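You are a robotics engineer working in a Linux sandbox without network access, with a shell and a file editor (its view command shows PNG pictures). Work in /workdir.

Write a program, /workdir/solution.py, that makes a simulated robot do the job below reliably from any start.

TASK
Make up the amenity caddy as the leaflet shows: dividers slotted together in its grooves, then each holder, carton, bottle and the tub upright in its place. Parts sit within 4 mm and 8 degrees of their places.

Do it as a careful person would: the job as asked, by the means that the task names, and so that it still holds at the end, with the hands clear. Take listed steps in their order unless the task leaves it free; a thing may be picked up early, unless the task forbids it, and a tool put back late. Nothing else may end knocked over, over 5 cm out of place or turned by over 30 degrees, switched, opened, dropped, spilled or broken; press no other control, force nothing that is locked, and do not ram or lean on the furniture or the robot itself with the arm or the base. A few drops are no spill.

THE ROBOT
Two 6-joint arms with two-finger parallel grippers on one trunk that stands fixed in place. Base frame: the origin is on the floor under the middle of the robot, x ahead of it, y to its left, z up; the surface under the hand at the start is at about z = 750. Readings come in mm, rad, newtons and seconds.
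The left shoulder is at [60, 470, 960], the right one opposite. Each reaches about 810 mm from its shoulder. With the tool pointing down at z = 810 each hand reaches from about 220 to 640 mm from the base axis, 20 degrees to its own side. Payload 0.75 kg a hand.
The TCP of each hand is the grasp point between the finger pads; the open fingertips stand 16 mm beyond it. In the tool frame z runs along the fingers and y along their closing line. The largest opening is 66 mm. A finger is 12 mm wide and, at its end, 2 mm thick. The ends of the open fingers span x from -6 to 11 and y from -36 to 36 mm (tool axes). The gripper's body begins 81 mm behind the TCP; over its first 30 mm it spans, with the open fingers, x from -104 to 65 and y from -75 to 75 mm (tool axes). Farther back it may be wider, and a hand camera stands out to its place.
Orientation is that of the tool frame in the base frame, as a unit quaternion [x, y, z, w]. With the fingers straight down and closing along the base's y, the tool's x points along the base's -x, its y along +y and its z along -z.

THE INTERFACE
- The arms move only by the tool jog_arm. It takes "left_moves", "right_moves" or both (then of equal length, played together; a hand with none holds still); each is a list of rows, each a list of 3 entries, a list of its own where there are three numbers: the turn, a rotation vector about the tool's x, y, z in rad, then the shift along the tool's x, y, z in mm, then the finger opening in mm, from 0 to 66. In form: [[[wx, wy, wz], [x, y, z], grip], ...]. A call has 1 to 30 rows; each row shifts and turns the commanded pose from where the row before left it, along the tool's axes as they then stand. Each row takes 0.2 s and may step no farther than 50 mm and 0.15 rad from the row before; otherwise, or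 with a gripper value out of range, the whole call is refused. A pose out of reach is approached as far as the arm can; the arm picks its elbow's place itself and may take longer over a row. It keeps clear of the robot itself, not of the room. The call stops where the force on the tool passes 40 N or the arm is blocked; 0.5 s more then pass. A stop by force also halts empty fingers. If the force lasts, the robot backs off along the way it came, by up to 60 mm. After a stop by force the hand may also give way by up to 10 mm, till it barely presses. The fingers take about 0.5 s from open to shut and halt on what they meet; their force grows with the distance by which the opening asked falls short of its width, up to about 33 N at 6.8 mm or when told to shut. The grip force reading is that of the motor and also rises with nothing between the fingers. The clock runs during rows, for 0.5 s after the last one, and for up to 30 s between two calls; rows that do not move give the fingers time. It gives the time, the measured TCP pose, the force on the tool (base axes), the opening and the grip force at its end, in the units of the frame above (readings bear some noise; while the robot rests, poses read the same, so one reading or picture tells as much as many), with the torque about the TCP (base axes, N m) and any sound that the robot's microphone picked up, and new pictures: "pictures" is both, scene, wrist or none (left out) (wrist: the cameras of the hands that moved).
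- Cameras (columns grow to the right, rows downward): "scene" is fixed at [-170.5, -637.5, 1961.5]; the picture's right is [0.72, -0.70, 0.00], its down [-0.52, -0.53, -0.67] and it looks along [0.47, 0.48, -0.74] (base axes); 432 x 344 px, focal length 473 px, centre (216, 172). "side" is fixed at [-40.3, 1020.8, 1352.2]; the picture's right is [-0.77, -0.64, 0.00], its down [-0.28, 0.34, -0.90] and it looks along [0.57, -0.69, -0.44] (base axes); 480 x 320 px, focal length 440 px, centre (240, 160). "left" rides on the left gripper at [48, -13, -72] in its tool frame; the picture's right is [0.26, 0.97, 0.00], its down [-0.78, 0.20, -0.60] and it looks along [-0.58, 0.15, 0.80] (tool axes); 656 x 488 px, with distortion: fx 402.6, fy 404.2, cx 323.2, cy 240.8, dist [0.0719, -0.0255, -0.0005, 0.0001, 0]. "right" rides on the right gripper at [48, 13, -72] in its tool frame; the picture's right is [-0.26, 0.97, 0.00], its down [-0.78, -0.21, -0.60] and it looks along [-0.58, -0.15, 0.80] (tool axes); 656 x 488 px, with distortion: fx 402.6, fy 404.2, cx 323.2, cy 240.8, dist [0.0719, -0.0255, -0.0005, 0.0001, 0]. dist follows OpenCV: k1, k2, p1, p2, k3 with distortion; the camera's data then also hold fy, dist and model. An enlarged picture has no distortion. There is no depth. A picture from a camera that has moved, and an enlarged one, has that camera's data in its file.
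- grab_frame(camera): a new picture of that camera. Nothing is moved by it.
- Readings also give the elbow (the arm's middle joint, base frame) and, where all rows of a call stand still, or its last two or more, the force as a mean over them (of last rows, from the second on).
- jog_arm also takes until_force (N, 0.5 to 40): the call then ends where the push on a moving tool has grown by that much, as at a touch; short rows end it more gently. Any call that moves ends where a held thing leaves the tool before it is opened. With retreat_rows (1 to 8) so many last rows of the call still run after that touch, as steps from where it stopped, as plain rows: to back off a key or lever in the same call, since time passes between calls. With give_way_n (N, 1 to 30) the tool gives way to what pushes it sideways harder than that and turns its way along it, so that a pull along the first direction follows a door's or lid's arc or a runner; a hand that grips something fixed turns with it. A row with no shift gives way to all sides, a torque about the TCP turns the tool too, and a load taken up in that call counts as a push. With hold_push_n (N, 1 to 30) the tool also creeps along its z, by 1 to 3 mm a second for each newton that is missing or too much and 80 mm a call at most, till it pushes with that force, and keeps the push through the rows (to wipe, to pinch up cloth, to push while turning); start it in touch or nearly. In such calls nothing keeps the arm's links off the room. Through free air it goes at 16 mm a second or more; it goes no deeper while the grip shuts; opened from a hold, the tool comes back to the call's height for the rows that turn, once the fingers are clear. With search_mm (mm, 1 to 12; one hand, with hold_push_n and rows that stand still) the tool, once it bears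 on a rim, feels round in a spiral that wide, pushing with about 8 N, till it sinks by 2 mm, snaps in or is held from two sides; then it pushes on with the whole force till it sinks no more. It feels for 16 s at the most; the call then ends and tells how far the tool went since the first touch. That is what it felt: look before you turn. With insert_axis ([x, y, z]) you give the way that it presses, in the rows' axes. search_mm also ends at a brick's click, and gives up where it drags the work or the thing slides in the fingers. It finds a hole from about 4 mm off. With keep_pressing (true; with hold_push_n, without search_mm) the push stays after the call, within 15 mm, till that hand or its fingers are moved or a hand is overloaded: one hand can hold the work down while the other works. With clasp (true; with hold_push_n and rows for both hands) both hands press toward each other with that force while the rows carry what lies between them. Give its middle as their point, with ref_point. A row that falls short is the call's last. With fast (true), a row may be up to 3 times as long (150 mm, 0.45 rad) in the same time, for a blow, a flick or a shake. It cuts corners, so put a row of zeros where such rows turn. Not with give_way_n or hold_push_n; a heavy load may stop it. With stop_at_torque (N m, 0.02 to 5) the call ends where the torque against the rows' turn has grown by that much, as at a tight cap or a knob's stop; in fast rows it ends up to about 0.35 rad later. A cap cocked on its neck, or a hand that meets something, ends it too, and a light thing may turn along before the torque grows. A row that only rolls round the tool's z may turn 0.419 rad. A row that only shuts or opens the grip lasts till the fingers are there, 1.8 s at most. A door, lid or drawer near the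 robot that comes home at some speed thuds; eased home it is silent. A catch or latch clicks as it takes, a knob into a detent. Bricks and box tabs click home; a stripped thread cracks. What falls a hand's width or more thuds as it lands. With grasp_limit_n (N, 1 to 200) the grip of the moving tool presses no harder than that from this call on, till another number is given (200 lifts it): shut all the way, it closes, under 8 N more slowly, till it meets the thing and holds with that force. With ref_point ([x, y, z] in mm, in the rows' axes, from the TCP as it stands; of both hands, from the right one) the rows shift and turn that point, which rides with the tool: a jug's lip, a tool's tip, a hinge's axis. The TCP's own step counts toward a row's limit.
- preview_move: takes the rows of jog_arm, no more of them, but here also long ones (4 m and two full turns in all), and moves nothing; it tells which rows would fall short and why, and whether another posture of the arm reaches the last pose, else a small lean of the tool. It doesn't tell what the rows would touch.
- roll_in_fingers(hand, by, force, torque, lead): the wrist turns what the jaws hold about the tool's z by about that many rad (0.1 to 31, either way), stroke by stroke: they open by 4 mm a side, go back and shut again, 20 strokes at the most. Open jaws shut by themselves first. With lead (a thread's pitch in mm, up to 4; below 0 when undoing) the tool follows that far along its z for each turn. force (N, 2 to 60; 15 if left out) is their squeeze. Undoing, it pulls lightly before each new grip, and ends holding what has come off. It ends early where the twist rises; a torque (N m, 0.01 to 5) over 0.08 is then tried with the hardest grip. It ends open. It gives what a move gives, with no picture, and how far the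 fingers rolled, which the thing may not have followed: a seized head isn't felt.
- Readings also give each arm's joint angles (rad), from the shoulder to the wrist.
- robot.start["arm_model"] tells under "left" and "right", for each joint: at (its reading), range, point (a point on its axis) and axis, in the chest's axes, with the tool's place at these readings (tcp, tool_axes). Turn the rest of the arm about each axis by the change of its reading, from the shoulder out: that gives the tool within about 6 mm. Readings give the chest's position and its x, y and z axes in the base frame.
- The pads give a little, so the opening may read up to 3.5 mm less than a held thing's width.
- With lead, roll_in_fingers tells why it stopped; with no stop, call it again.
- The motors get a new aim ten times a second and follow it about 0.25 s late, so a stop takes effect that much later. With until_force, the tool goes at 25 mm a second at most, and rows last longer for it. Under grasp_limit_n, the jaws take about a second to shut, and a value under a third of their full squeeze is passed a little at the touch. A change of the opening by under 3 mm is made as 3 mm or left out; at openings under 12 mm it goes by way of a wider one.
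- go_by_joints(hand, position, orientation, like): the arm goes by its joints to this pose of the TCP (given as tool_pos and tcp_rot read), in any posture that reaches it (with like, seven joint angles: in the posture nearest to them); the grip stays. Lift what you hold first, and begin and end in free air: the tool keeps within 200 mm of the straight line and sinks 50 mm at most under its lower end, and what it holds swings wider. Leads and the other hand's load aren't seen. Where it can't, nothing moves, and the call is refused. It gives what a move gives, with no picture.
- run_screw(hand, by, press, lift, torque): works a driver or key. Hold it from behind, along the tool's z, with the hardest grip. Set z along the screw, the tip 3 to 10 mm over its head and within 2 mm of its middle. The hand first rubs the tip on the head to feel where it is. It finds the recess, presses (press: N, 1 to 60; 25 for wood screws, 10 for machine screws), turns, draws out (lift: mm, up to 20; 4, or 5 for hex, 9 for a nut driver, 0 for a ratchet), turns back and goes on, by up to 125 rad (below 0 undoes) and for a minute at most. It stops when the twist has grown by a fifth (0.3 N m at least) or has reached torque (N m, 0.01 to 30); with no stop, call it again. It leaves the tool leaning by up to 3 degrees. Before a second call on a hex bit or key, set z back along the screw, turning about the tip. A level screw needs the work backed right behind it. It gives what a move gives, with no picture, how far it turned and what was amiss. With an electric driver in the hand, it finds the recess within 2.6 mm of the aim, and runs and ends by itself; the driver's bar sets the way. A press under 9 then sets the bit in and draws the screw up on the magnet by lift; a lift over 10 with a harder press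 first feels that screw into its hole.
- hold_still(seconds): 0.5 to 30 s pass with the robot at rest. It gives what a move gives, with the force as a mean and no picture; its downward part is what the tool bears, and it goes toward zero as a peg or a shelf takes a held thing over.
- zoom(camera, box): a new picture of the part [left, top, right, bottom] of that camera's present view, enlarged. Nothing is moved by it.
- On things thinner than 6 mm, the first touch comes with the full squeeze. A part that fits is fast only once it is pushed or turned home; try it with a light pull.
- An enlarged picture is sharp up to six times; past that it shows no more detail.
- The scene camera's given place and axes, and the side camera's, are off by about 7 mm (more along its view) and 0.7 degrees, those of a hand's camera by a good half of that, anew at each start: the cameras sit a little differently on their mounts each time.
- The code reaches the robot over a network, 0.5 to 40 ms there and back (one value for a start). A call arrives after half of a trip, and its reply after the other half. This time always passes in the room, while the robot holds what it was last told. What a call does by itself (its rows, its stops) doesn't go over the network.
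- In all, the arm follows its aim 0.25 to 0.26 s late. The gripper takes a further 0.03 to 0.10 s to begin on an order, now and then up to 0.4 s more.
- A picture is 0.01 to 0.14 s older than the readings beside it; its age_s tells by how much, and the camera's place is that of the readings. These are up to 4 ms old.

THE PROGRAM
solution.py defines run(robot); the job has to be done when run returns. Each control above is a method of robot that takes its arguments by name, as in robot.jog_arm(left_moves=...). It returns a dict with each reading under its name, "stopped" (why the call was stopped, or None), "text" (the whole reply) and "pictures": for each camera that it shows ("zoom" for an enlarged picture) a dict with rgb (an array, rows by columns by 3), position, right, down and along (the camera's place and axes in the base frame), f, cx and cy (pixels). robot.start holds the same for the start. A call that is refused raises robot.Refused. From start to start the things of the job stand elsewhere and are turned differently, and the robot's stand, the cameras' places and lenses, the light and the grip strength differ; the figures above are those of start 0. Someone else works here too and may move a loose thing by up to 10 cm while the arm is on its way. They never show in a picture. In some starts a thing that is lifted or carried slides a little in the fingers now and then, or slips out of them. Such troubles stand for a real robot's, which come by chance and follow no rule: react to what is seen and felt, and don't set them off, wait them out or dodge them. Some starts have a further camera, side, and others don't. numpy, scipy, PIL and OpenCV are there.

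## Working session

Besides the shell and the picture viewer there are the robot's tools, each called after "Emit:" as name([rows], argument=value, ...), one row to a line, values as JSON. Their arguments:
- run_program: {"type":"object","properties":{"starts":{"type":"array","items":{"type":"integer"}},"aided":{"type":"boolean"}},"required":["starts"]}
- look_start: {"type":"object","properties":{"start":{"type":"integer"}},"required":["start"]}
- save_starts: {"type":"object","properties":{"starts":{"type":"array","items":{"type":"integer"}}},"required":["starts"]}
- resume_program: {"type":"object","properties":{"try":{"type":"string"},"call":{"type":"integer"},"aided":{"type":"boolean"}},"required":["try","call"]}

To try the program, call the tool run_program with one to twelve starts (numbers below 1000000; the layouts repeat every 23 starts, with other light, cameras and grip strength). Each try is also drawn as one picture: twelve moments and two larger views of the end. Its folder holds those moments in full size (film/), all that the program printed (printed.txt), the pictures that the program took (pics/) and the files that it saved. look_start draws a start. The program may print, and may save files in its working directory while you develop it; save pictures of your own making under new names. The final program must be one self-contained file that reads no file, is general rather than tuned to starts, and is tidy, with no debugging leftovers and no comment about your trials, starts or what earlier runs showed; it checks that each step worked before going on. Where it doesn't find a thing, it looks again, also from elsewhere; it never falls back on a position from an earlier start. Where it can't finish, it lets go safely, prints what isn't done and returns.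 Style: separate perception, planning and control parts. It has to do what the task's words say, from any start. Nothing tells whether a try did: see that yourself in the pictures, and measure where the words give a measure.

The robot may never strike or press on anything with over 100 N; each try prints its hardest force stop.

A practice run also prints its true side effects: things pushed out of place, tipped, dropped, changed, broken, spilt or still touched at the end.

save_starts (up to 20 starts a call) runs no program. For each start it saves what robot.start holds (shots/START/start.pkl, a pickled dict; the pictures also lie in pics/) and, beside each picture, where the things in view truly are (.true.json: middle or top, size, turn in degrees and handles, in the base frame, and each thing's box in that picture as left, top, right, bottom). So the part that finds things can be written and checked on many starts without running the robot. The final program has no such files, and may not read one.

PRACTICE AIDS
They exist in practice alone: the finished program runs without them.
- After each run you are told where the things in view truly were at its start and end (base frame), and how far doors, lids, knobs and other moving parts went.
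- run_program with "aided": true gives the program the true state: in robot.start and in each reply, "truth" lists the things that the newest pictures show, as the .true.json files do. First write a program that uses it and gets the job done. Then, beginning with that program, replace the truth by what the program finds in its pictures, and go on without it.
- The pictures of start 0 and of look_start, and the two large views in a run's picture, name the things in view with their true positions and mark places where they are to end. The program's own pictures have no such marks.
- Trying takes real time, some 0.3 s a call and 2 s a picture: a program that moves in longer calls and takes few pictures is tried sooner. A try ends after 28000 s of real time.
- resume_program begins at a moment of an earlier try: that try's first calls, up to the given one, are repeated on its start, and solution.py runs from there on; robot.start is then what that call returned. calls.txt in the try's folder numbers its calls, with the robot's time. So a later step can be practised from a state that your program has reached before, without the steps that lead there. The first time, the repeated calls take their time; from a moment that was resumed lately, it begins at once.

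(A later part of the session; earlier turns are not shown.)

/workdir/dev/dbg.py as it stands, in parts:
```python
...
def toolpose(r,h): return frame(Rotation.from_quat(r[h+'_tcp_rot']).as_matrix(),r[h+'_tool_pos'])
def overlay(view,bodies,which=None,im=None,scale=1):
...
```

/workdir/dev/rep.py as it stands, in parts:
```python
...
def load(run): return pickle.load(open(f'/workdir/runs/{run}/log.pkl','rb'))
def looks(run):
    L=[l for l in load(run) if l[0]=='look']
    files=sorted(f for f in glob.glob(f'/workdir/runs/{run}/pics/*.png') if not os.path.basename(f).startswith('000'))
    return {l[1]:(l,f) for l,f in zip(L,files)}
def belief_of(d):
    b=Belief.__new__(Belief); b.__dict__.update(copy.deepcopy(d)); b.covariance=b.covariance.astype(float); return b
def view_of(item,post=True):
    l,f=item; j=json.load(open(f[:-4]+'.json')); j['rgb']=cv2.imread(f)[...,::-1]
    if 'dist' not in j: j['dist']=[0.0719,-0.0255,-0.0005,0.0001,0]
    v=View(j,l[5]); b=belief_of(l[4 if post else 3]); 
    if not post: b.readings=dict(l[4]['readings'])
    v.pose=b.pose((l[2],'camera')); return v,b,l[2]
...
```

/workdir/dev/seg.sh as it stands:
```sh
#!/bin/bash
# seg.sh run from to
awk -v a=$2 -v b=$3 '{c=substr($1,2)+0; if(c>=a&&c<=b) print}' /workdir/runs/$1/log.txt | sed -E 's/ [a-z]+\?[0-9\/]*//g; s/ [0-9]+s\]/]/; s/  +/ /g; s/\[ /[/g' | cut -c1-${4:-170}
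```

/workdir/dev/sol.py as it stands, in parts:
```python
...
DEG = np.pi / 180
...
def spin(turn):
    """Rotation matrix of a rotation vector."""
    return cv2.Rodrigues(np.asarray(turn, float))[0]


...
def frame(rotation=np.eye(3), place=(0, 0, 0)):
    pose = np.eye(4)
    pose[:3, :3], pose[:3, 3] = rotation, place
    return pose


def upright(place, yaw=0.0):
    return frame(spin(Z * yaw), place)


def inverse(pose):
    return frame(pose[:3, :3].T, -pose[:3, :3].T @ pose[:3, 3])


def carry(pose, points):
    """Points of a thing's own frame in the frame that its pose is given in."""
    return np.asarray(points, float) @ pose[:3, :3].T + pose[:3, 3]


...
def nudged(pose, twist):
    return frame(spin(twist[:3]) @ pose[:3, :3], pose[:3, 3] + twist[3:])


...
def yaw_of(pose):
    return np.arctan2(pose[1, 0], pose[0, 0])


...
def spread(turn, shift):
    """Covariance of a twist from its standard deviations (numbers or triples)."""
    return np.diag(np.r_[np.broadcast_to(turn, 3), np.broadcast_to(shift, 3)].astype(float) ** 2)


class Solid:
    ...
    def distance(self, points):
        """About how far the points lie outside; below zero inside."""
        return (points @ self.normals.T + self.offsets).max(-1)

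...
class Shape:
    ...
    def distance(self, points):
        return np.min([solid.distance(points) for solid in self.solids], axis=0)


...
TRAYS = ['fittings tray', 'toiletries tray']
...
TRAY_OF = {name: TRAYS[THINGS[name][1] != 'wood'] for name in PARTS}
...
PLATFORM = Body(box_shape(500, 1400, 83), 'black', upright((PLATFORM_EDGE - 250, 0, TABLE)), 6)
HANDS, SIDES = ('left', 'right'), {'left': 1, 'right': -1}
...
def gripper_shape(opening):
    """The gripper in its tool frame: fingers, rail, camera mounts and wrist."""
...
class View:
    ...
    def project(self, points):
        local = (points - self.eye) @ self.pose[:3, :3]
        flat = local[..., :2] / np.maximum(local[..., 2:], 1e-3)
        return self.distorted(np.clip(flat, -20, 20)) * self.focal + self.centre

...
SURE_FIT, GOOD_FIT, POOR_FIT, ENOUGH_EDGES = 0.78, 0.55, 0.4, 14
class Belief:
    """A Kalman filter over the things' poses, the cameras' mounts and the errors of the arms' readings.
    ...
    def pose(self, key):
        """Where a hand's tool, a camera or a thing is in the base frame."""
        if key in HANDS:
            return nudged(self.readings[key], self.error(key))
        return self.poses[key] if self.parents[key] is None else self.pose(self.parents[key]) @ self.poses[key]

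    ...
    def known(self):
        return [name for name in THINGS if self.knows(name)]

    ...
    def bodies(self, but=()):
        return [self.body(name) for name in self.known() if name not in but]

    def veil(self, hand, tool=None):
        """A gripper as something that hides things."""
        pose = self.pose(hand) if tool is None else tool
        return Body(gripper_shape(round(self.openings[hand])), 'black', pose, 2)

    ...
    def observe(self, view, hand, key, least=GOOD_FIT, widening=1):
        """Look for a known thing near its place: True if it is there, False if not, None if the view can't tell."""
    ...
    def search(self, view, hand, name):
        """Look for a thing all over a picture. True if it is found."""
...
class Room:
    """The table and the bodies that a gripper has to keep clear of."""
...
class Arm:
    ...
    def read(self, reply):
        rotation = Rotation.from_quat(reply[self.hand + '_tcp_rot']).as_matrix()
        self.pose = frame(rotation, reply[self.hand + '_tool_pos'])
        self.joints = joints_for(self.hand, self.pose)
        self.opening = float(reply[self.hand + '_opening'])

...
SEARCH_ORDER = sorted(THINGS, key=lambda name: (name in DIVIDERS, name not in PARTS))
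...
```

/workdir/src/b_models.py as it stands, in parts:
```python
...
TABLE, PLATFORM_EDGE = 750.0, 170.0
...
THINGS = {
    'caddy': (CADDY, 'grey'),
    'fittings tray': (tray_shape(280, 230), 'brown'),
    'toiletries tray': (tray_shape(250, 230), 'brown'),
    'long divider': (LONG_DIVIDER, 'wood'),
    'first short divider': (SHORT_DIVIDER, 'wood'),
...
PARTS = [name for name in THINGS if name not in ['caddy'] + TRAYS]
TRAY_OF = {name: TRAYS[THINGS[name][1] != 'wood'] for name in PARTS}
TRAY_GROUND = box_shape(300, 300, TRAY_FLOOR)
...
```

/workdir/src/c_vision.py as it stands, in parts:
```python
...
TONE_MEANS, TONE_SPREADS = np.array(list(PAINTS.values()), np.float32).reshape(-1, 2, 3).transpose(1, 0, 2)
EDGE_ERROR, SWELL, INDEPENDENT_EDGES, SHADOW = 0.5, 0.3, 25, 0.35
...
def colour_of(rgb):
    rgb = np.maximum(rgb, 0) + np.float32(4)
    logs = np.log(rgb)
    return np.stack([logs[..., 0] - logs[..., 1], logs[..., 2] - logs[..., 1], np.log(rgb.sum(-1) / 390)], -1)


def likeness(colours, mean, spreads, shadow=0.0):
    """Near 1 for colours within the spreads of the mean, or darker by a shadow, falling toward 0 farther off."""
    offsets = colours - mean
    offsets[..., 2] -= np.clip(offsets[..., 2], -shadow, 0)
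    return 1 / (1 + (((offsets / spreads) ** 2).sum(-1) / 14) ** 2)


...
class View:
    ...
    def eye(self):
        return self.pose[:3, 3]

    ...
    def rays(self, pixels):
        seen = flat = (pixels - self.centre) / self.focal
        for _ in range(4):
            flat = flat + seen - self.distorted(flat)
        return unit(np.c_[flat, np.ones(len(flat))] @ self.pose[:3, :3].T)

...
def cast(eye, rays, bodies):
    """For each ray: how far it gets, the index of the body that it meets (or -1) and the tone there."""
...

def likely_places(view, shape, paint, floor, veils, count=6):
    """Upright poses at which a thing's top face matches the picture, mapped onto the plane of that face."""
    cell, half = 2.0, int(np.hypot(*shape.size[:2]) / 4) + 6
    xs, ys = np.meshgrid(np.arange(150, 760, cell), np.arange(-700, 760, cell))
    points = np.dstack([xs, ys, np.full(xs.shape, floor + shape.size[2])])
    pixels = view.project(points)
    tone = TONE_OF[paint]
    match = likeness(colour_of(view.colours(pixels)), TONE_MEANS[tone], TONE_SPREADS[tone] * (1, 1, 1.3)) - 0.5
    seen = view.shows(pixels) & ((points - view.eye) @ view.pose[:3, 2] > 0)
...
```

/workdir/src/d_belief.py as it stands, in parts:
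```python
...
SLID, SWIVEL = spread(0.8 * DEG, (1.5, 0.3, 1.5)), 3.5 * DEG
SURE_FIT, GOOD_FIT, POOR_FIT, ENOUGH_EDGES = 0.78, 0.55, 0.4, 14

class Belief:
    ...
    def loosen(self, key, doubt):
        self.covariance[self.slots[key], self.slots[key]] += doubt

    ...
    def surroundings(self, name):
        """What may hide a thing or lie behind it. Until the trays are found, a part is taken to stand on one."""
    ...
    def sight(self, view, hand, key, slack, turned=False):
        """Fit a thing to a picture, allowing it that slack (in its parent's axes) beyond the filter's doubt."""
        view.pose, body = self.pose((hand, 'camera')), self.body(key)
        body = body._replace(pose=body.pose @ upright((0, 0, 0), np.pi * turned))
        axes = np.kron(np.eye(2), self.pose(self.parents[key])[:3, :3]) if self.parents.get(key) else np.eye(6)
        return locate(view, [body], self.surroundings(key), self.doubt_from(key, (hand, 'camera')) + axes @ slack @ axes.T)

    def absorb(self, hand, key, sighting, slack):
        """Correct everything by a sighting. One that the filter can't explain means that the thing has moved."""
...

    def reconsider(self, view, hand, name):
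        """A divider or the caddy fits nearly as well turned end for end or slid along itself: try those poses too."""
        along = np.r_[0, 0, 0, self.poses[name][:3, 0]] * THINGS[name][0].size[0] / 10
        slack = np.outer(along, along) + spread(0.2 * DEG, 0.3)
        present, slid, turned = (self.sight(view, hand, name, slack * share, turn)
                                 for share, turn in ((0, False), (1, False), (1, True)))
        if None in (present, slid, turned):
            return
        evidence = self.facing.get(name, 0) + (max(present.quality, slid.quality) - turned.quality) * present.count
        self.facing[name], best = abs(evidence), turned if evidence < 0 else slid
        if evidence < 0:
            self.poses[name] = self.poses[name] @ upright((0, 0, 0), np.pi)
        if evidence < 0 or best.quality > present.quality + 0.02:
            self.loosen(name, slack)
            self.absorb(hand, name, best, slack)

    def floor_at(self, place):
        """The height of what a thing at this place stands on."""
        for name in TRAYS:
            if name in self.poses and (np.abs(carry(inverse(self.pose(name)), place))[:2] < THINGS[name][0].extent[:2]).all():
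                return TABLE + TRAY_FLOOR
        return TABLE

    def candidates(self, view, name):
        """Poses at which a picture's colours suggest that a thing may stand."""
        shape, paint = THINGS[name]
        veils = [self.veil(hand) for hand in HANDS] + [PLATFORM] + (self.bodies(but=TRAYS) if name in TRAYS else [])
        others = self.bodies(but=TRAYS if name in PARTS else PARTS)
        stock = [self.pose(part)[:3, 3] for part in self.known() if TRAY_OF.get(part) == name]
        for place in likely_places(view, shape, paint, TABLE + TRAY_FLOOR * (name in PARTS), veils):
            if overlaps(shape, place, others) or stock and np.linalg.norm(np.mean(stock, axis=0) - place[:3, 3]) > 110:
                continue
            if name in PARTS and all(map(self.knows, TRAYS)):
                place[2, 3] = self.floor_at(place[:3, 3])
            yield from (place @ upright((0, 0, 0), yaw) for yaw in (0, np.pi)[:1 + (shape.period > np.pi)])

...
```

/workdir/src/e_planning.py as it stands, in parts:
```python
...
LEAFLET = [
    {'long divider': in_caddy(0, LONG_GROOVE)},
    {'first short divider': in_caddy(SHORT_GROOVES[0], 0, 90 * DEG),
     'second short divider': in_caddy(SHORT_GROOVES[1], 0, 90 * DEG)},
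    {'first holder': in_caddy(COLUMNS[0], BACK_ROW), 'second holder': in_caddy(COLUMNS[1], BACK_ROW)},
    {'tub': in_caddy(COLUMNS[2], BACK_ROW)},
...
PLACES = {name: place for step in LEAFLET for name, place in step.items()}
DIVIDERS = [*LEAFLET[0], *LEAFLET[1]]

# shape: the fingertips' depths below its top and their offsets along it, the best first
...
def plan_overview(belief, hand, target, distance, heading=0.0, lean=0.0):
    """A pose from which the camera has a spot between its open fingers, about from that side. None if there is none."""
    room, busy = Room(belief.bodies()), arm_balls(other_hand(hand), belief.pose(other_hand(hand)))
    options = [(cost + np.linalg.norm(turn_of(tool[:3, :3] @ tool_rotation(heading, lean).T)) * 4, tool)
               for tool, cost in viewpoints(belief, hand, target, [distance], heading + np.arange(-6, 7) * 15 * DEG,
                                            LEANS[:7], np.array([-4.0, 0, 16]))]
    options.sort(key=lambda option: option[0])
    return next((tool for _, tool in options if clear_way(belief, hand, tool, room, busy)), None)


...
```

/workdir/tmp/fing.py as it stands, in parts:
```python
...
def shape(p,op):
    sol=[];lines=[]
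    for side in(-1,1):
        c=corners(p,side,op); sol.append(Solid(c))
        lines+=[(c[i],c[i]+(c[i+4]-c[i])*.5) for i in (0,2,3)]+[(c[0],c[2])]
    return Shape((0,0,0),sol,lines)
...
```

```bash
cd /workdir; cat > tmp/s2.py <<'E'
import sys; sys.path.insert(0,'dev')
from rep import *
ims=[]
for a in sys.argv[1:]:
    run,c=a.split(':'); c=int(c); LL=looks(run)
    v,b0,h=view_of(LL[c]); b=belief_of(LL[min(LL)][0][3]); b.readings=b0.readings; b.openings=b0.openings; b.swayed_at=dict(b0.readings)
    tray=TRAYS[h=='right']; b.observe(v,h,h,SURE_FIT); f=Belief.sight
    def g(self,view,hand,key,slack,turned=False):
        r=f(self,view,hand,key,slack,turned)
        if 'short' in key or 'tray' in key: print('  ',key[:8],self.pose(key)[:2,3].round(),round(yaw_of(self.pose(key))/DEG),'T'*turned,r and f'{r.quality:.2f} {r.count:.0f} {r.twist[3:].round()}')
        return r
    Belief.sight=g
    for n in [n for n in SEARCH_ORDER if TRAY_OF.get(n)==tray or n==tray]: r=b.search(v,h,n)
    Belief.sight=f; v.pose=b.pose((h,'camera')); p=v.project(b.pose([n for n in b.known() if n not in TRAYS][0])[:3,3]).astype(int)
    im=overlay(v,b.bodies()+[b.veil(x) for x in HANDS],scale=2); ims.append(im[60:660,300:1050])
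cv2.imwrite('tmp/a.jpg',np.hstack(ims))
E
OMP_NUM_THREADS=1 python3 tmp/s2.py 014_start2:3 014_start7:5
```

```text
   fittings [596. 306.] 90  0.96 206 [-108.   26.   -1.]
   first sh [414. 398.] 87  0.92 57 [ 1.  8. -0.]
   first sh [414. 398.] -93  0.95 57 [ 1.  8. -1.]
   first sh [415. 406.] -93  0.84 77 [ 0.  0. -0.]
   first sh [415. 406.] -93  0.85 77 [ 0.  1. -0.]
   first sh [415. 406.] -93 T 0.93 57 [ 0.  0. -0.]
   second s [408. 270.] 87  0.86 63 [ 0. -1. -1.]
   second s [408. 270.] -93  0.94 81 [ 1. -0. -1.]
   second s [408. 269.] -93  0.96 81 [ 0.  0. -0.]
   second s [408. 269.] -93  0.96 81 [ 0.  0. -0.]
   second s [408. 269.] -93 T 0.86 63 [ 0. -0. -0.]
   fittings [594. 300.] 90  0.38 255 [ 8. 46.  0.]
   fittings [526. 342.] 90  0.98 177 [-46.  -1.   1.]
   first sh [400. 408.] 91  0.87 62 [ 1. -1. -0.]
   first sh [400. 408.] -89  0.98 62 [ 1. -1. -0.]
   first sh [400. 408.] -88  0.95 81 [ 0.  0. -0.]
   first sh [400. 408.] -88  0.95 81 [ 0.  0. -0.]
   first sh [400. 408.] -88 T 0.87 62 [ 0. -0. -0.]
```

View /workdir/tmp/a.jpg

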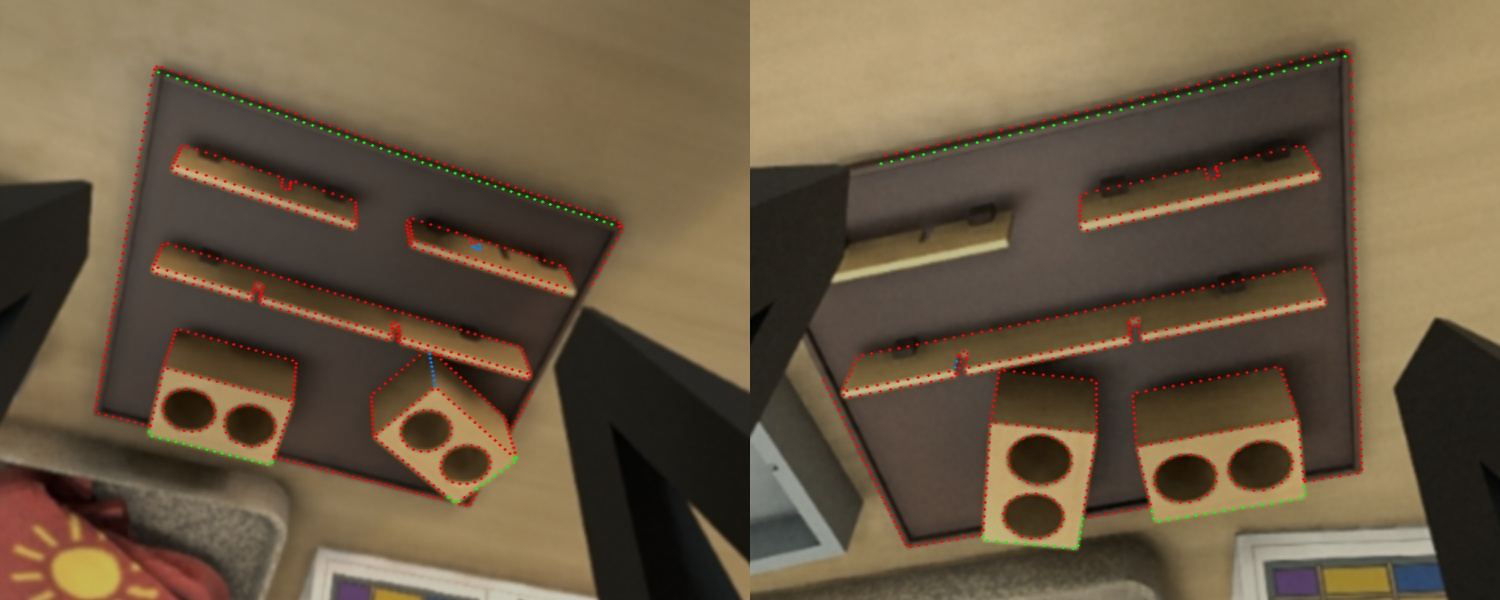

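```bash
cd /workdir; python3 - <<'E'
p='/workdir/src/c_vision.py'; s=open(p).read()
s=s.replace('''def likely_places(''','''def preference(view, first, second, others):
    """By about how many pixels the picture suits the first body better, where the two would look different."""
    corners = view.project(np.concatenate([carry(body.pose, body.shape.corners) for body in (first, second)]))
    low, high = np.clip([corners.min(0), corners.max(0)], 2, view.size - 3)
    step = max(np.sqrt(np.prod(high - low) / 15000), 1)
    pixels = np.dstack(np.meshgrid(*(np.arange(a, b + 1, step) for a, b in zip(low, high)))).reshape(-1, 2)
    (_, met, tones), (_, rival_met, rival_tones) = (cast(view.eye, view.rays(pixels), [body] + others)
                                                    for body in (first, second))
    veiled = np.array([False] + [body.grown > 0 for body in others] + [False])
    telling = (tones != rival_tones) & ~veiled[met] & ~veiled[rival_met]
    if not telling.any():
        return 0.0
    colours = colour_of(view.colours(pixels[None, telling])[0])
    suits = [likeness(colours, TONE_MEANS[t[telling]], TONE_SPREADS[t[telling]], SHADOW) for t in (tones, rival_tones)]
    return float((suits[0] - suits[1]).sum() * step ** 2)


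def likely_places(''')
open(p,'w').write(s)
p='/workdir/src/d_belief.py'; s=open(p).read()
old=s[s.index("    def reconsider("):s.index("    def floor_at(")]
new='''    def reconsider(self, view, hand, name):
        """A divider or the caddy fits nearly as well slid along itself or turned end for end: try those poses too."""
        along = np.r_[0, 0, 0, self.poses[name][:3, 0]] * THINGS[name][0].size[0] / 10
        slack = np.outer(along, along) + spread(0.2 * DEG, 0.3)
        for turned in (False, True) if name in DIVIDERS else ():
            fit, body = self.sight(view, hand, name, slack, turned), self.body(name)
            if fit and fit.quality > GOOD_FIT and np.linalg.norm(fit.twist[3:]) > 6:
                slid = body._replace(pose=nudged(body.pose @ (END_FOR_END if turned else np.eye(4)), fit.twist))
                if preference(view, slid, body, self.surroundings(name)) > 20:
                    self.loosen(name, slack)
                    self.absorb(hand, name, fit, slack)
                    self.facing[name] = 0
        view.pose, body = self.pose((hand, 'camera')), self.body(name)
        turned = body._replace(pose=body.pose @ END_FOR_END)
        evidence = self.facing.get(name, 0) + preference(view, body, turned, self.surroundings(name))
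        self.facing[name] = abs(evidence)
        if evidence < 0:
            self.poses[name] = self.poses[name] @ END_FOR_END

'''
s=s.replace(old,new)
s=s.replace("        body = body._replace(pose=body.pose @ upright((0, 0, 0), np.pi * turned))\n","        body = body._replace(pose=body.pose @ END_FOR_END) if turned else body\n")
s=s.replace("SURE_FIT, GOOD_FIT","END_FOR_END = upright((0, 0, 0), np.pi)\nSURE_FIT, GOOD_FIT",1)
s=s.replace("for yaw in (0, np.pi)[:1 + (shape.period > np.pi)])","for yaw in yaws)")
s=s.replace("        for place in likely_places(view, shape, paint, TABLE","        yaws = (0, np.pi / 2) if name in TRAYS else (0, np.pi) if shape.period > np.pi else (0,)\n        for place in likely_places(view, shape, paint, TABLE")
open(p,'w').write(s)
p='/workdir/src/e_planning.py'; s=open(p).read()
s=s.replace("np.array([-4.0, 0, 16])","np.array([-12.0, 0, 16])")
open(p,'w').write(s)
p='/workdir/src/b_models.py'; s=open(p).read()
s=s.replace("TRAY_OF = {","DIVIDERS = [name for name in PARTS if name.endswith('divider')]\nTRAY_OF = {")
open(p,'w').write(s)
p='/workdir/src/e_planning.py'; s=open(p).read()
s=s.replace("DIVIDERS = [*LEAFLET[0], *LEAFLET[1]]\n","")
open(p,'w').write(s)
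E
./build.sh; export OMP_NUM_THREADS=1; python3 tmp/s1.py 014_start1 014_start2 014_start4 014_start5 013_start0 013_start3 > tmp/o1 2>&1 & python3 tmp/s1.py 014_start6 014_start7 014_start8 014_start19 013_start9 >tmp/o2 2>&1; wait; cat tmp/o1 tmp/o2
```

```text
start1 3l: f66 f4 f34 | 5l: -second sh f148 f51 | 7l: -second sh f32 f2 | 9l: -second ho f150 f76 f30 | 14r: | 16r:
start2 3l: f52 f3 f31 | 5l: f99 f30 f26 | 10r: | 12r: | 14r: | 16r: -shower ge | 18r: -condition
start4 3l: -second sh f12 f18 | 5l: f126 f41 f31 | 7l: f85 f64 f10 | 14r:
start5 3l: -second ho f59 f22 f27 | 5l: -second sh f123 f47 | 12r: -shower ge | 14r: -shower ge | 16r:
start0 3l: f47 f24 f7 | 5l: f74 f8 f50 | 10r: | 12r:
start3 3l: f69 f28 f15 | 5l: f124 f13 f53 | 10r: | 12r:
start6 3l: f48 f25 f2 | 5l: f97 f39 f20 | 10r: | 12r: | 14r:
start7 3l: f72 f33 f9 | 5l: -second sh f128 f52 | 7l: -second sh f46 f0 | 9l: -second ho f26 f12 f1 | 11l: -second sh f77 f11 | 13l: -second sh f88 f29 | 19l: -second sh f61 f42 | 24r: | 26r:
start8 3l: f38 f4 f20 | 5l: f127 f51 f30 | 10r: | 12r:
start19 3l: -second sh f13 f24 | 5l: f140 f36 f47 | 7l: -second ho -second sh f83 f20 | 9l: f52 f27 f3 | 11l: f125 f19 f59 | 16r: -soap -condition | 18r:
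start9 5l: f96 f12 f47 | 10r: -tub -shower ge | 12r:
```

```bash
cd /workdir; f(){ awk -v a=$2 -v b=$3 '{c=substr($1,2)+0; if(c>=a&&c<=b) print}' runs/$1/log.txt | grep -vE " mv |inspect" | sed -E 's/ [0-9]+s\]/]/; s/ (fitr|lodi|fishdi|seshdi|fiho|seho|left|right)[+?][0-9\/~]*//g' | cut -c1-140; }; f 014_start8 232 246; echo; f 014_start2 375 386; echo; f 014_start4 428 440
```

```text
[232] look l caddy+91/214 totr+87/124 tub? deki+65/57 shca+97/31 soap? shamp? shge? lotio?
[232]   rel seho True [ 1.7  0.6 -0.5] tilt [-0.6 -0.2] yaw -0.01 sd [0.24, 0.21, 0.15] h -0.9..-0.0
[232] ## install tub
[232] ## fetch tub
[232] ## take_hold tub
[235] look r tub+88/91~10 totr!1/45 shamp+88/64~11 condi? shge+93/61~13 lotio?84/11
[235] #FAILED take_hold
[238] look r totr+79/161~16 tub!5/60 deki!38/71 shca?43/62 soap!32/43 shamp!2/42 condi!7/47 shge!2/47 lotio!1/50
[238] search tub True [ 483.7 -216.4  755. ] -0 f0
[238] search deki True [ 407.4 -238.6  755. ] 89 f0
[238] search soap True [ 463.4 -112.1  755. ] 102 f0
[238] search shamp True [ 544.4 -213.5  755. ] -0 f0
[238] search condi True [547.7 -98.3 755. ] 0 f0
[238] search shge True [ 542.7 -270.5  755. ] -0 f0
[238] search lotio True [ 545.5 -155.6  755. ] -0 f0
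[238] ## take_hold tub
[240] look r tub+90/89~10 totr?41/52 soap+85/36 shamp+91/65 condi!35/31 shge+97/29 lotio+92/65
[240] #FAILED take_hold
[243] look r totr+76/162~5 tub+97/60~11 deki+100/66~9 shca+96/38~8 soap+97/39~8 shamp+92/39~6 condi+69/56~3 shge+96/48~3 lotio+98/48~2
[243] ## take_hold tub
[245] look r tub+95/66~7 totr?43/48 soap+87/41~2 shamp+95/66 condi!26/22 shge+94/32 lotio+91/64
[245] #FAILED take_hold

[375] look r caddy+69/56 deki+93/67
[375]   rel deki True [ 1.5  1.8 -0.1] tilt [ 0.3 -0.2] yaw 0.11 sd [0.46, 0.23, 0.18] h -0.3..0.2
[375] ## install shampoo
[375] ## fetch shampoo
[375] ## take_hold shampoo
[377] look r shamp?100/12 shge+78/47~3
[377] #FAILED take_hold
[381] look r totr+93/119~3 shamp+99/58 condi+72/48 shge+93/50 lotio+94/44
[381] ## take_hold shampoo
[383] look r shamp?100/12 shge+80/48~3
[383] #FAILED take_hold
[386] look r totr+96/101 shamp+94/57~2 condi+68/56~2 shge+93/57 lotio+94/30~3
[386] ## take_hold shampoo

[428] look r caddy? shamp+73/38
[428]   rel shamp True [-0.7  1.7 -0.2] tilt [0.1 0.1] yaw 0.00 sd [0.51, 0.52, 0.3] h -0.3..-0.2
[428] ## install conditioner
[428] ## fetch conditioner
[428] ## take_hold conditioner
[430] look r condi?95/12
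[430] #FAILED take_hold
[434] look r totr+99/101~4 condi+92/58 shge+100/14 lotio+87/57
[434] ## take_hold conditioner
[436] look r condi?94/10
[436] #FAILED take_hold
[439] look r totr+99/96~5 condi+79/57 shge+96/33 lotio+97/58
[439] ## take_hold conditioner
```

```bash
cd /workdir; OMP_NUM_THREADS=1 python3 dev/rep.py 014_start8 245 243:200,100,480,310 014_start2 383 381:200,100,480,310
```

```text
(no output)
```

View /workdir/tmp/a.jpg

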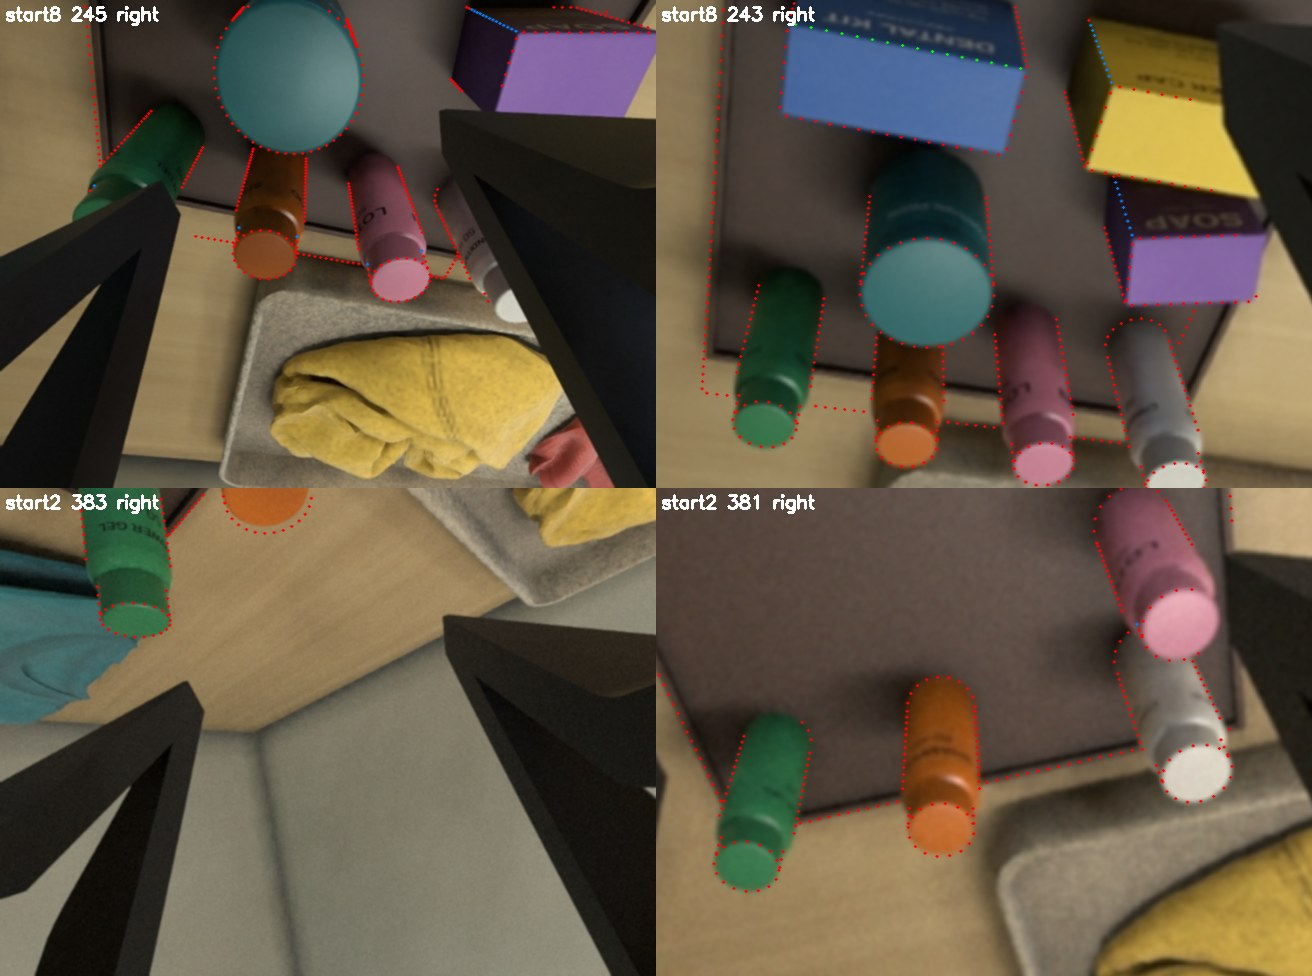

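```bash
cd /workdir; cat > dev/ins.sh <<'E'
#!/bin/bash
# ins.sh run from to : compact insertion log
awk -v a=$2 -v b=$3 '{c=substr($1,2)+0; if(c>=a&&c<=b) print}' /workdir/runs/$1/log.txt | grep -vE " look |## (take|fetch|install|approach)" | sed -E 's/ [0-9]+s\]/]/; s/ mv (.) \[[^]]* ([0-9.]+) ?\] miss (\[[^]]*\]) \[[^]]*\]/ \1 z\2 \3/; s/ sd \[[^]]*\]//; s/  +/ /g; s/\[ /[/g' | cut -c1-${4:-110}
E
chmod +x dev/ins.sh; dev/ins.sh 014_start19 180 212; dev/ins.sh 014_start4 193 212
```

```text
[180] l z860.5 [2.6 -0.4 1.9] F [-5.3 15.7 -0.4] 
[182] rel seshdi True [8.8 1.1 68.5] tilt [0.9 3.4] yaw 1.41 h 65.4..71.6
[183] l z833.5 [1.5 -1.7 0.9] F [1.2 -4.3 5.1] 
[185] rel seshdi True [-1.1 -3.6 40.2] tilt [0.2 -0.8] yaw 0.41 h 39.4..40.9
[185] ## enter
[186] l z829.5 [0.1 1.4 -2.8] F [4.3 -15.3 -1.4] 
[187] l z829.5 [0. -1.6 1.4] F [0.2 0.8 -4.9] 
[188] stir l 1.2 miss [1.2 0.1 2.6] F [4.7 -14.8 -1.2]
[190] rel seshdi True [-3.5 -0.8 33.3] tilt [-0.1 5.2] yaw -0.15 h 28.7..38.0
[191] l z832.7 [1.8 0.3 1.9] F [3.8 -10.9 -2.9] 
[192] l z829.1 [0.7 1.2 0.5] F [1. -3.5 3.8] 
[193] l z829.1 [0.7 0.6 0.4] F [-2.6 12.1 2.3] 
[194] stir l 1.5 miss [1.4 1.8 -2.2] F [6.2 -15.6 -5. ]
[196] rel seshdi True [-0.6 0.6 27.5] tilt [0. 0.6] yaw 0.10 h 26.9..28.0
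[196] ## lower
[197] l z811.5 [1.4 0.2 1.8] F [-0.2 0.6 3.3] C
[198] l z805.2 [1.3 0.8 3.4] F [-2.3 6.9 6.6] C
[199] l z800.5 [1.7 -0.1 5.1] F [-4. 18.8 8.7] C
[200] TEXT left hand out of reach, approached as far as the arm can: row 1 (row 1: the arm would meet the robo
[200] stir l 2.0 miss [1.7 -0.1 4.1] F [-1.6 7.1 8.7]
[201] TEXT left hand out of reach, approached as far as the arm can: row 1 (row 1: the arm would meet the robo
[201] l z797.6 [1.7 -0.1 8. ] F [-1.4 6. 9.3] C
[202] stir l 2.0 miss [1.8 0.5 7.9] F [5.6 -13.5 -2.8]
[203] l z801.3 [1.6 -0.2 7.7] F [-5.4 19.9 3.4] C
[204] stir l 2.0 miss [1.6 0.9 6.3] F [6.5 -18. -5.4]
[205] l z803.1 [1.4 -0.2 8.4] F [-2. 15.2 2. ] C
[206] stir l 2.0 miss [1.4 1.2 5.7] F [5.3 -9.5 -4.3]
[207] l z805.2 [1.1 -0.2 8.3] F [-4. 20.4 3.7] C
[208] stir l 2.0 miss [1.1 0.2 7.8] F [3.3 -4.8 -3.5]
[209] l z809.1 [0.8 -0.2 7.4] F [1.2 -0.1 4.2] C
[210] stir l 2.0 miss [0.9 0.8 5.7] F [7.2 -16.1 -4.6]
[211] l z810.1 [1. 0.4 7.5] F [-0.2 7.6 2.3] C
[212] stir l 2.0 miss [0.5 1. 6.6] F [2.8 -2.4 -5.3]
[194] rel fiho True [-1.3 0.2 39.6] tilt [0.5 0.5] yaw 0.23 h 39.0..40.2
[194] ## enter
[195] l z843.9 [0.3 0.1 0.6] F [-0.9 1. 2.3] 
[196] stir l 1.2 miss [0.7 -0. 1.8] F [5.6 -9. -3.8]
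[198] rel fiho True [0.4 0.1 30.5] tilt [0.7 0.2] yaw -0.10 h 30.1..31.0
[198] ## lower
[199] l z830. [-0.3 -0.4 -0.1] F [0.4 -2.1 2.6] C
[200] l z821.9 [-0.2 -0.2 -0.9] F [-0.1 -1.1 2.1] C
[201] l z813. [-0.1 0.3 -1. ] F [-0.9 1.2 2.8] C
[202] l z804.5 [0.8 0.2 5.2] F [0.2 0.2 15.4] C
[203] stir l 2.0 miss [0.2 -0.8 4.8] F [4. -6.4 -1.8]
[204] l z804.5 [0.8 -0.8 5.1] F [-7.6 14.4 11.4] C
[205] stir l 2.0 miss [0.8 -0.9 4.8] F [4.8 -7.6 -1. ]
[206] l z804.5 [1. -0.7 5.4] F [-5.7 10.2 7.3] C
[207] stir l 2.0 miss [1.6 -0.7 4.4] F [5.7 -8.4 -1.8]
[208] l z804.5 [1.6 -0.8 5.4] F [-1.2 3.9 14.3] C
[209] stir l 2.0 miss [1.3 -0.6 4.4] F [5.4 -10.1 -1.6]
[210] l z804.5 [0.9 -0.7 5.5] F [-3.3 10.2 8.1] C
[211] stir l 2.0 miss [0.4 -0.7 3.7] F [5.1 -9.5 -3. ]
[212] l z804.5 [0.3 -0.5 4.9] F [-4.9 8.4 6. ] C
```

```bash
cd /workdir; grep -m1 "would meet" runs/014_start19/log.txt; grep -h TEXT runs/014_*/log.txt | sed -E 's/^[^]]*\] //; s/[0-9.]+/N/g' | cut -c1-200 | sort | uniq -c | sort -rn | head -5; dev/seg.sh 014_start19 179 179; dev/ins.sh 014_start4 213 222; OMP_NUM_THREADS=1 python3 dev/rep.py 014_start19 195 196
```

```text
[200 344s] TEXT left hand out of reach, approached as far as the arm can: row 1 (row 1: the arm would meet the robot's body; short by 4.0 mm and 0.017 rad)
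    266 TEXT stops so far: N, the hardest at N N
      8 TEXT left hand out of reach, approached as far as the arm can: row N (row N: joint N at its end (N is at the shoulder); short by N mm and N rad) | stops so far: N, the hardest at N N
      6 TEXT left hand out of reach, approached as far as the arm can: row N (row N: joint N at its end (N is at the shoulder); short by N mm and N rad)
      3 TEXT stops so far: N, the hardest at N N | stopped in row N (left hand): the force on the tool passed its limit at N N (the readings are from after the stop); the commanded pose is now the measured on
      3 TEXT left hand out of reach, approached as far as the arm can: row N (row N: the arm would meet the robot's body; short by N mm and N rad)
[213] stir l 2.0 miss [0.4 -0.3 4.3] F [5. -9.3 -3.1]
[214] l z804.5 [0.4 -0.3 4.9] F [-7. 9.5 7.1] C
[215] stir l 2.0 miss [0.4 -0.8 4.2] F [5. -8.2 -0.9]
[218] rel fiho True [2.2 1. 1.6] tilt [1.6 -0.4] yaw -0.00 h 0.6..2.6
[218] ## release
[219] grip l 59.0 -> 58.6 0.0
[220] l z853.9 [-0.1 -0.5 2. ] F [0.3 1. -4.5] 
[222] rel fiho True [1.5 0.2 -0.6] tilt [-0.4 -0.2] yaw -0.02 h -0.9..-0.3
```

View /workdir/tmp/a.jpg

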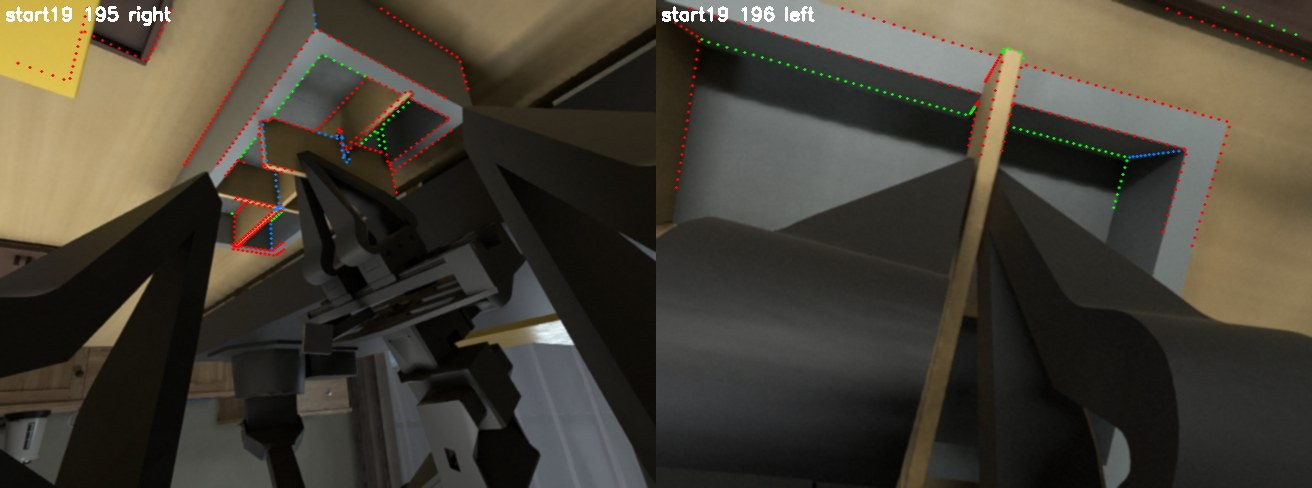

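```bash
cd /workdir; grep -h -m1 "stopped in row" runs/014_start1/log.txt | cut -c1-420; grep -h "at its end" runs/014_*/log.txt | cut -c1-190 | head -3; grep -c "at its end" runs/014_*/log.txt; cat > tmp/m1.py <<'E'
import sys; sys.path.insert(0,'dev')
from rep import *
import re
room=Room([]); Room.FAR=60
for run in sys.argv[1:]:
    L=[l for l in load(run) if l[0]=='call']; s=int(run.split('start')[1]); st=pickle.load(open(f'shots/{s}/start.pkl','rb')); aim={h:toolpose(st,h) for h in HANDS}
    bad={int(m) for m in re.findall(r'\[(\d+) \d+s\] TEXT .*out of reach',open(f'runs/{run}/log.txt').read())}; out=[]
    for _,c,k,kw,r in L:
        if k!='jog_arm': continue
        for h in HANDS:
            cl=[]
            for w,t,g in kw.get(h+'_moves',[]):
                aim[h]=aim[h]@frame(spin(w),t); G=gripper_shape(round(g))
                if aim[h][0,3]<380 and aim[h][2,3]<950:
                    P=carry(aim[h],G.corners); d=PLATFORM.shape.distance(carry(inverse(PLATFORM.pose),P)); cl.append((d.min().round(),G.corners[d.argmin()].round().tolist(),P[d.argmin()].round().tolist()))
            if cl: out.append((*min(cl),c,h[0],c in bad))
        if c in bad or r['stopped']: break
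    print(run[4:],sorted(out)[:2], out[-1] if out[-1][-1] else '')
E
python3 tmp/m1.py 014_start19 014_start4 014_start2 014_start8 013_start9 013_start0
```

```text
[231 470s] STOPPED stopped in row 3 (left hand): the force on the tool passed its limit at 45 N (the readings are from after the stop); the commanded pose is now the measured one
[161 256s] TEXT left hand out of reach, approached as far as the arm can: row 10 (row 10: joint 2 at its end (1 is at the shoulder); short by 4.0 mm and 0.0 rad)
[231 470s] TEXT left hand out of reach, approached as far as the arm can: row 3 (row 3: joint 2 at its end (1 is at the shoulder); short by 7.0 mm and 0.017 rad) | stops so far: 1, the harde
[232 471s] TEXT left hand out of reach, approached as far as the arm can: row 2 (row 2: joint 2 at its end (1 is at the shoulder); short by 3.0 mm and 0.017 rad) | stops so far: 1, the harde
runs/014_start1/log.txt:5
runs/014_start19/log.txt:0
runs/014_start2/log.txt:0
runs/014_start4/log.txt:0
runs/014_start5/log.txt:4
runs/014_start6/log.txt:0
runs/014_start7/log.txt:6
runs/014_start8/log.txt:0
start19 [(np.float64(4.0), [-106.0, -26.0, -84.0], [174.0, -36.0, 819.0], 200, 'l', True), (np.float64(5.0), [-106.0, -26.0, -84.0], [175.0, -36.0, 820.0], 198, 'l', False)] (np.float64(4.0), [-106.0, -26.0, -84.0], [174.0, -36.0, 819.0], 200, 'l', True)
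start4 [(np.float64(6.0), [-106.0, 26.0, -84.0], [176.0, -89.0, 833.0], 163, 'l', False), (np.float64(7.0), [-106.0, 26.0, -84.0], [177.0, -93.0, 832.0], 164, 'l', False)] 
start2 [(np.float64(20.0), [28.0, -76.0, -76.0], [177.0, 85.0, 853.0], 34, 'l', False), (np.float64(20.0), [28.0, -76.0, -76.0], [177.0, 85.0, 853.0], 35, 'l', False)] 
start8 [(np.float64(23.0), [26.0, -43.0, -48.0], [193.0, 111.0, 831.0], 27, 'l', False), (np.float64(24.0), [8.0, -35.0, 16.0], [192.0, 95.0, 857.0], 30, 'l', False)] 
start9 [(np.float64(13.0), [26.0, 43.0, -48.0], [183.0, -96.0, 838.0], 28, 'r', False), (np.float64(18.0), [8.0, 35.0, 16.0], [188.0, -76.0, 841.0], 30, 'r', False)] 
start0 [(np.float64(19.0), [28.0, 76.0, -76.0], [160.0, -70.0, 852.0], 27, 'r', False), (np.float64(19.0), [28.0, 76.0, -76.0], [160.0, -70.0, 852.0], 28, 'r', False)] 
```

```bash
cd /workdir; ls; wc -l src/*; cat build.sh
```

```text
build.sh
dev
pics
runs
shots
solution.py
src
start0
tmp
  149 src/a_head.py
  215 src/b_models.py
  359 src/c_vision.py
  247 src/d_belief.py
  307 src/e_planning.py
  188 src/f_control.py
  337 src/g_job.py
 1802 total
#!/bin/bash
# no args: only dev/sol.py ; "final": solution.py = sol ; files: solution.py = sol + files
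cd /workdir; cat src/[a-z]_*.py > dev/sol.py
if [ "$1" = final ]; then cp dev/sol.py solution.py; elif [ -n "$1" ]; then cat dev/sol.py "$@" > solution.py; fi
```

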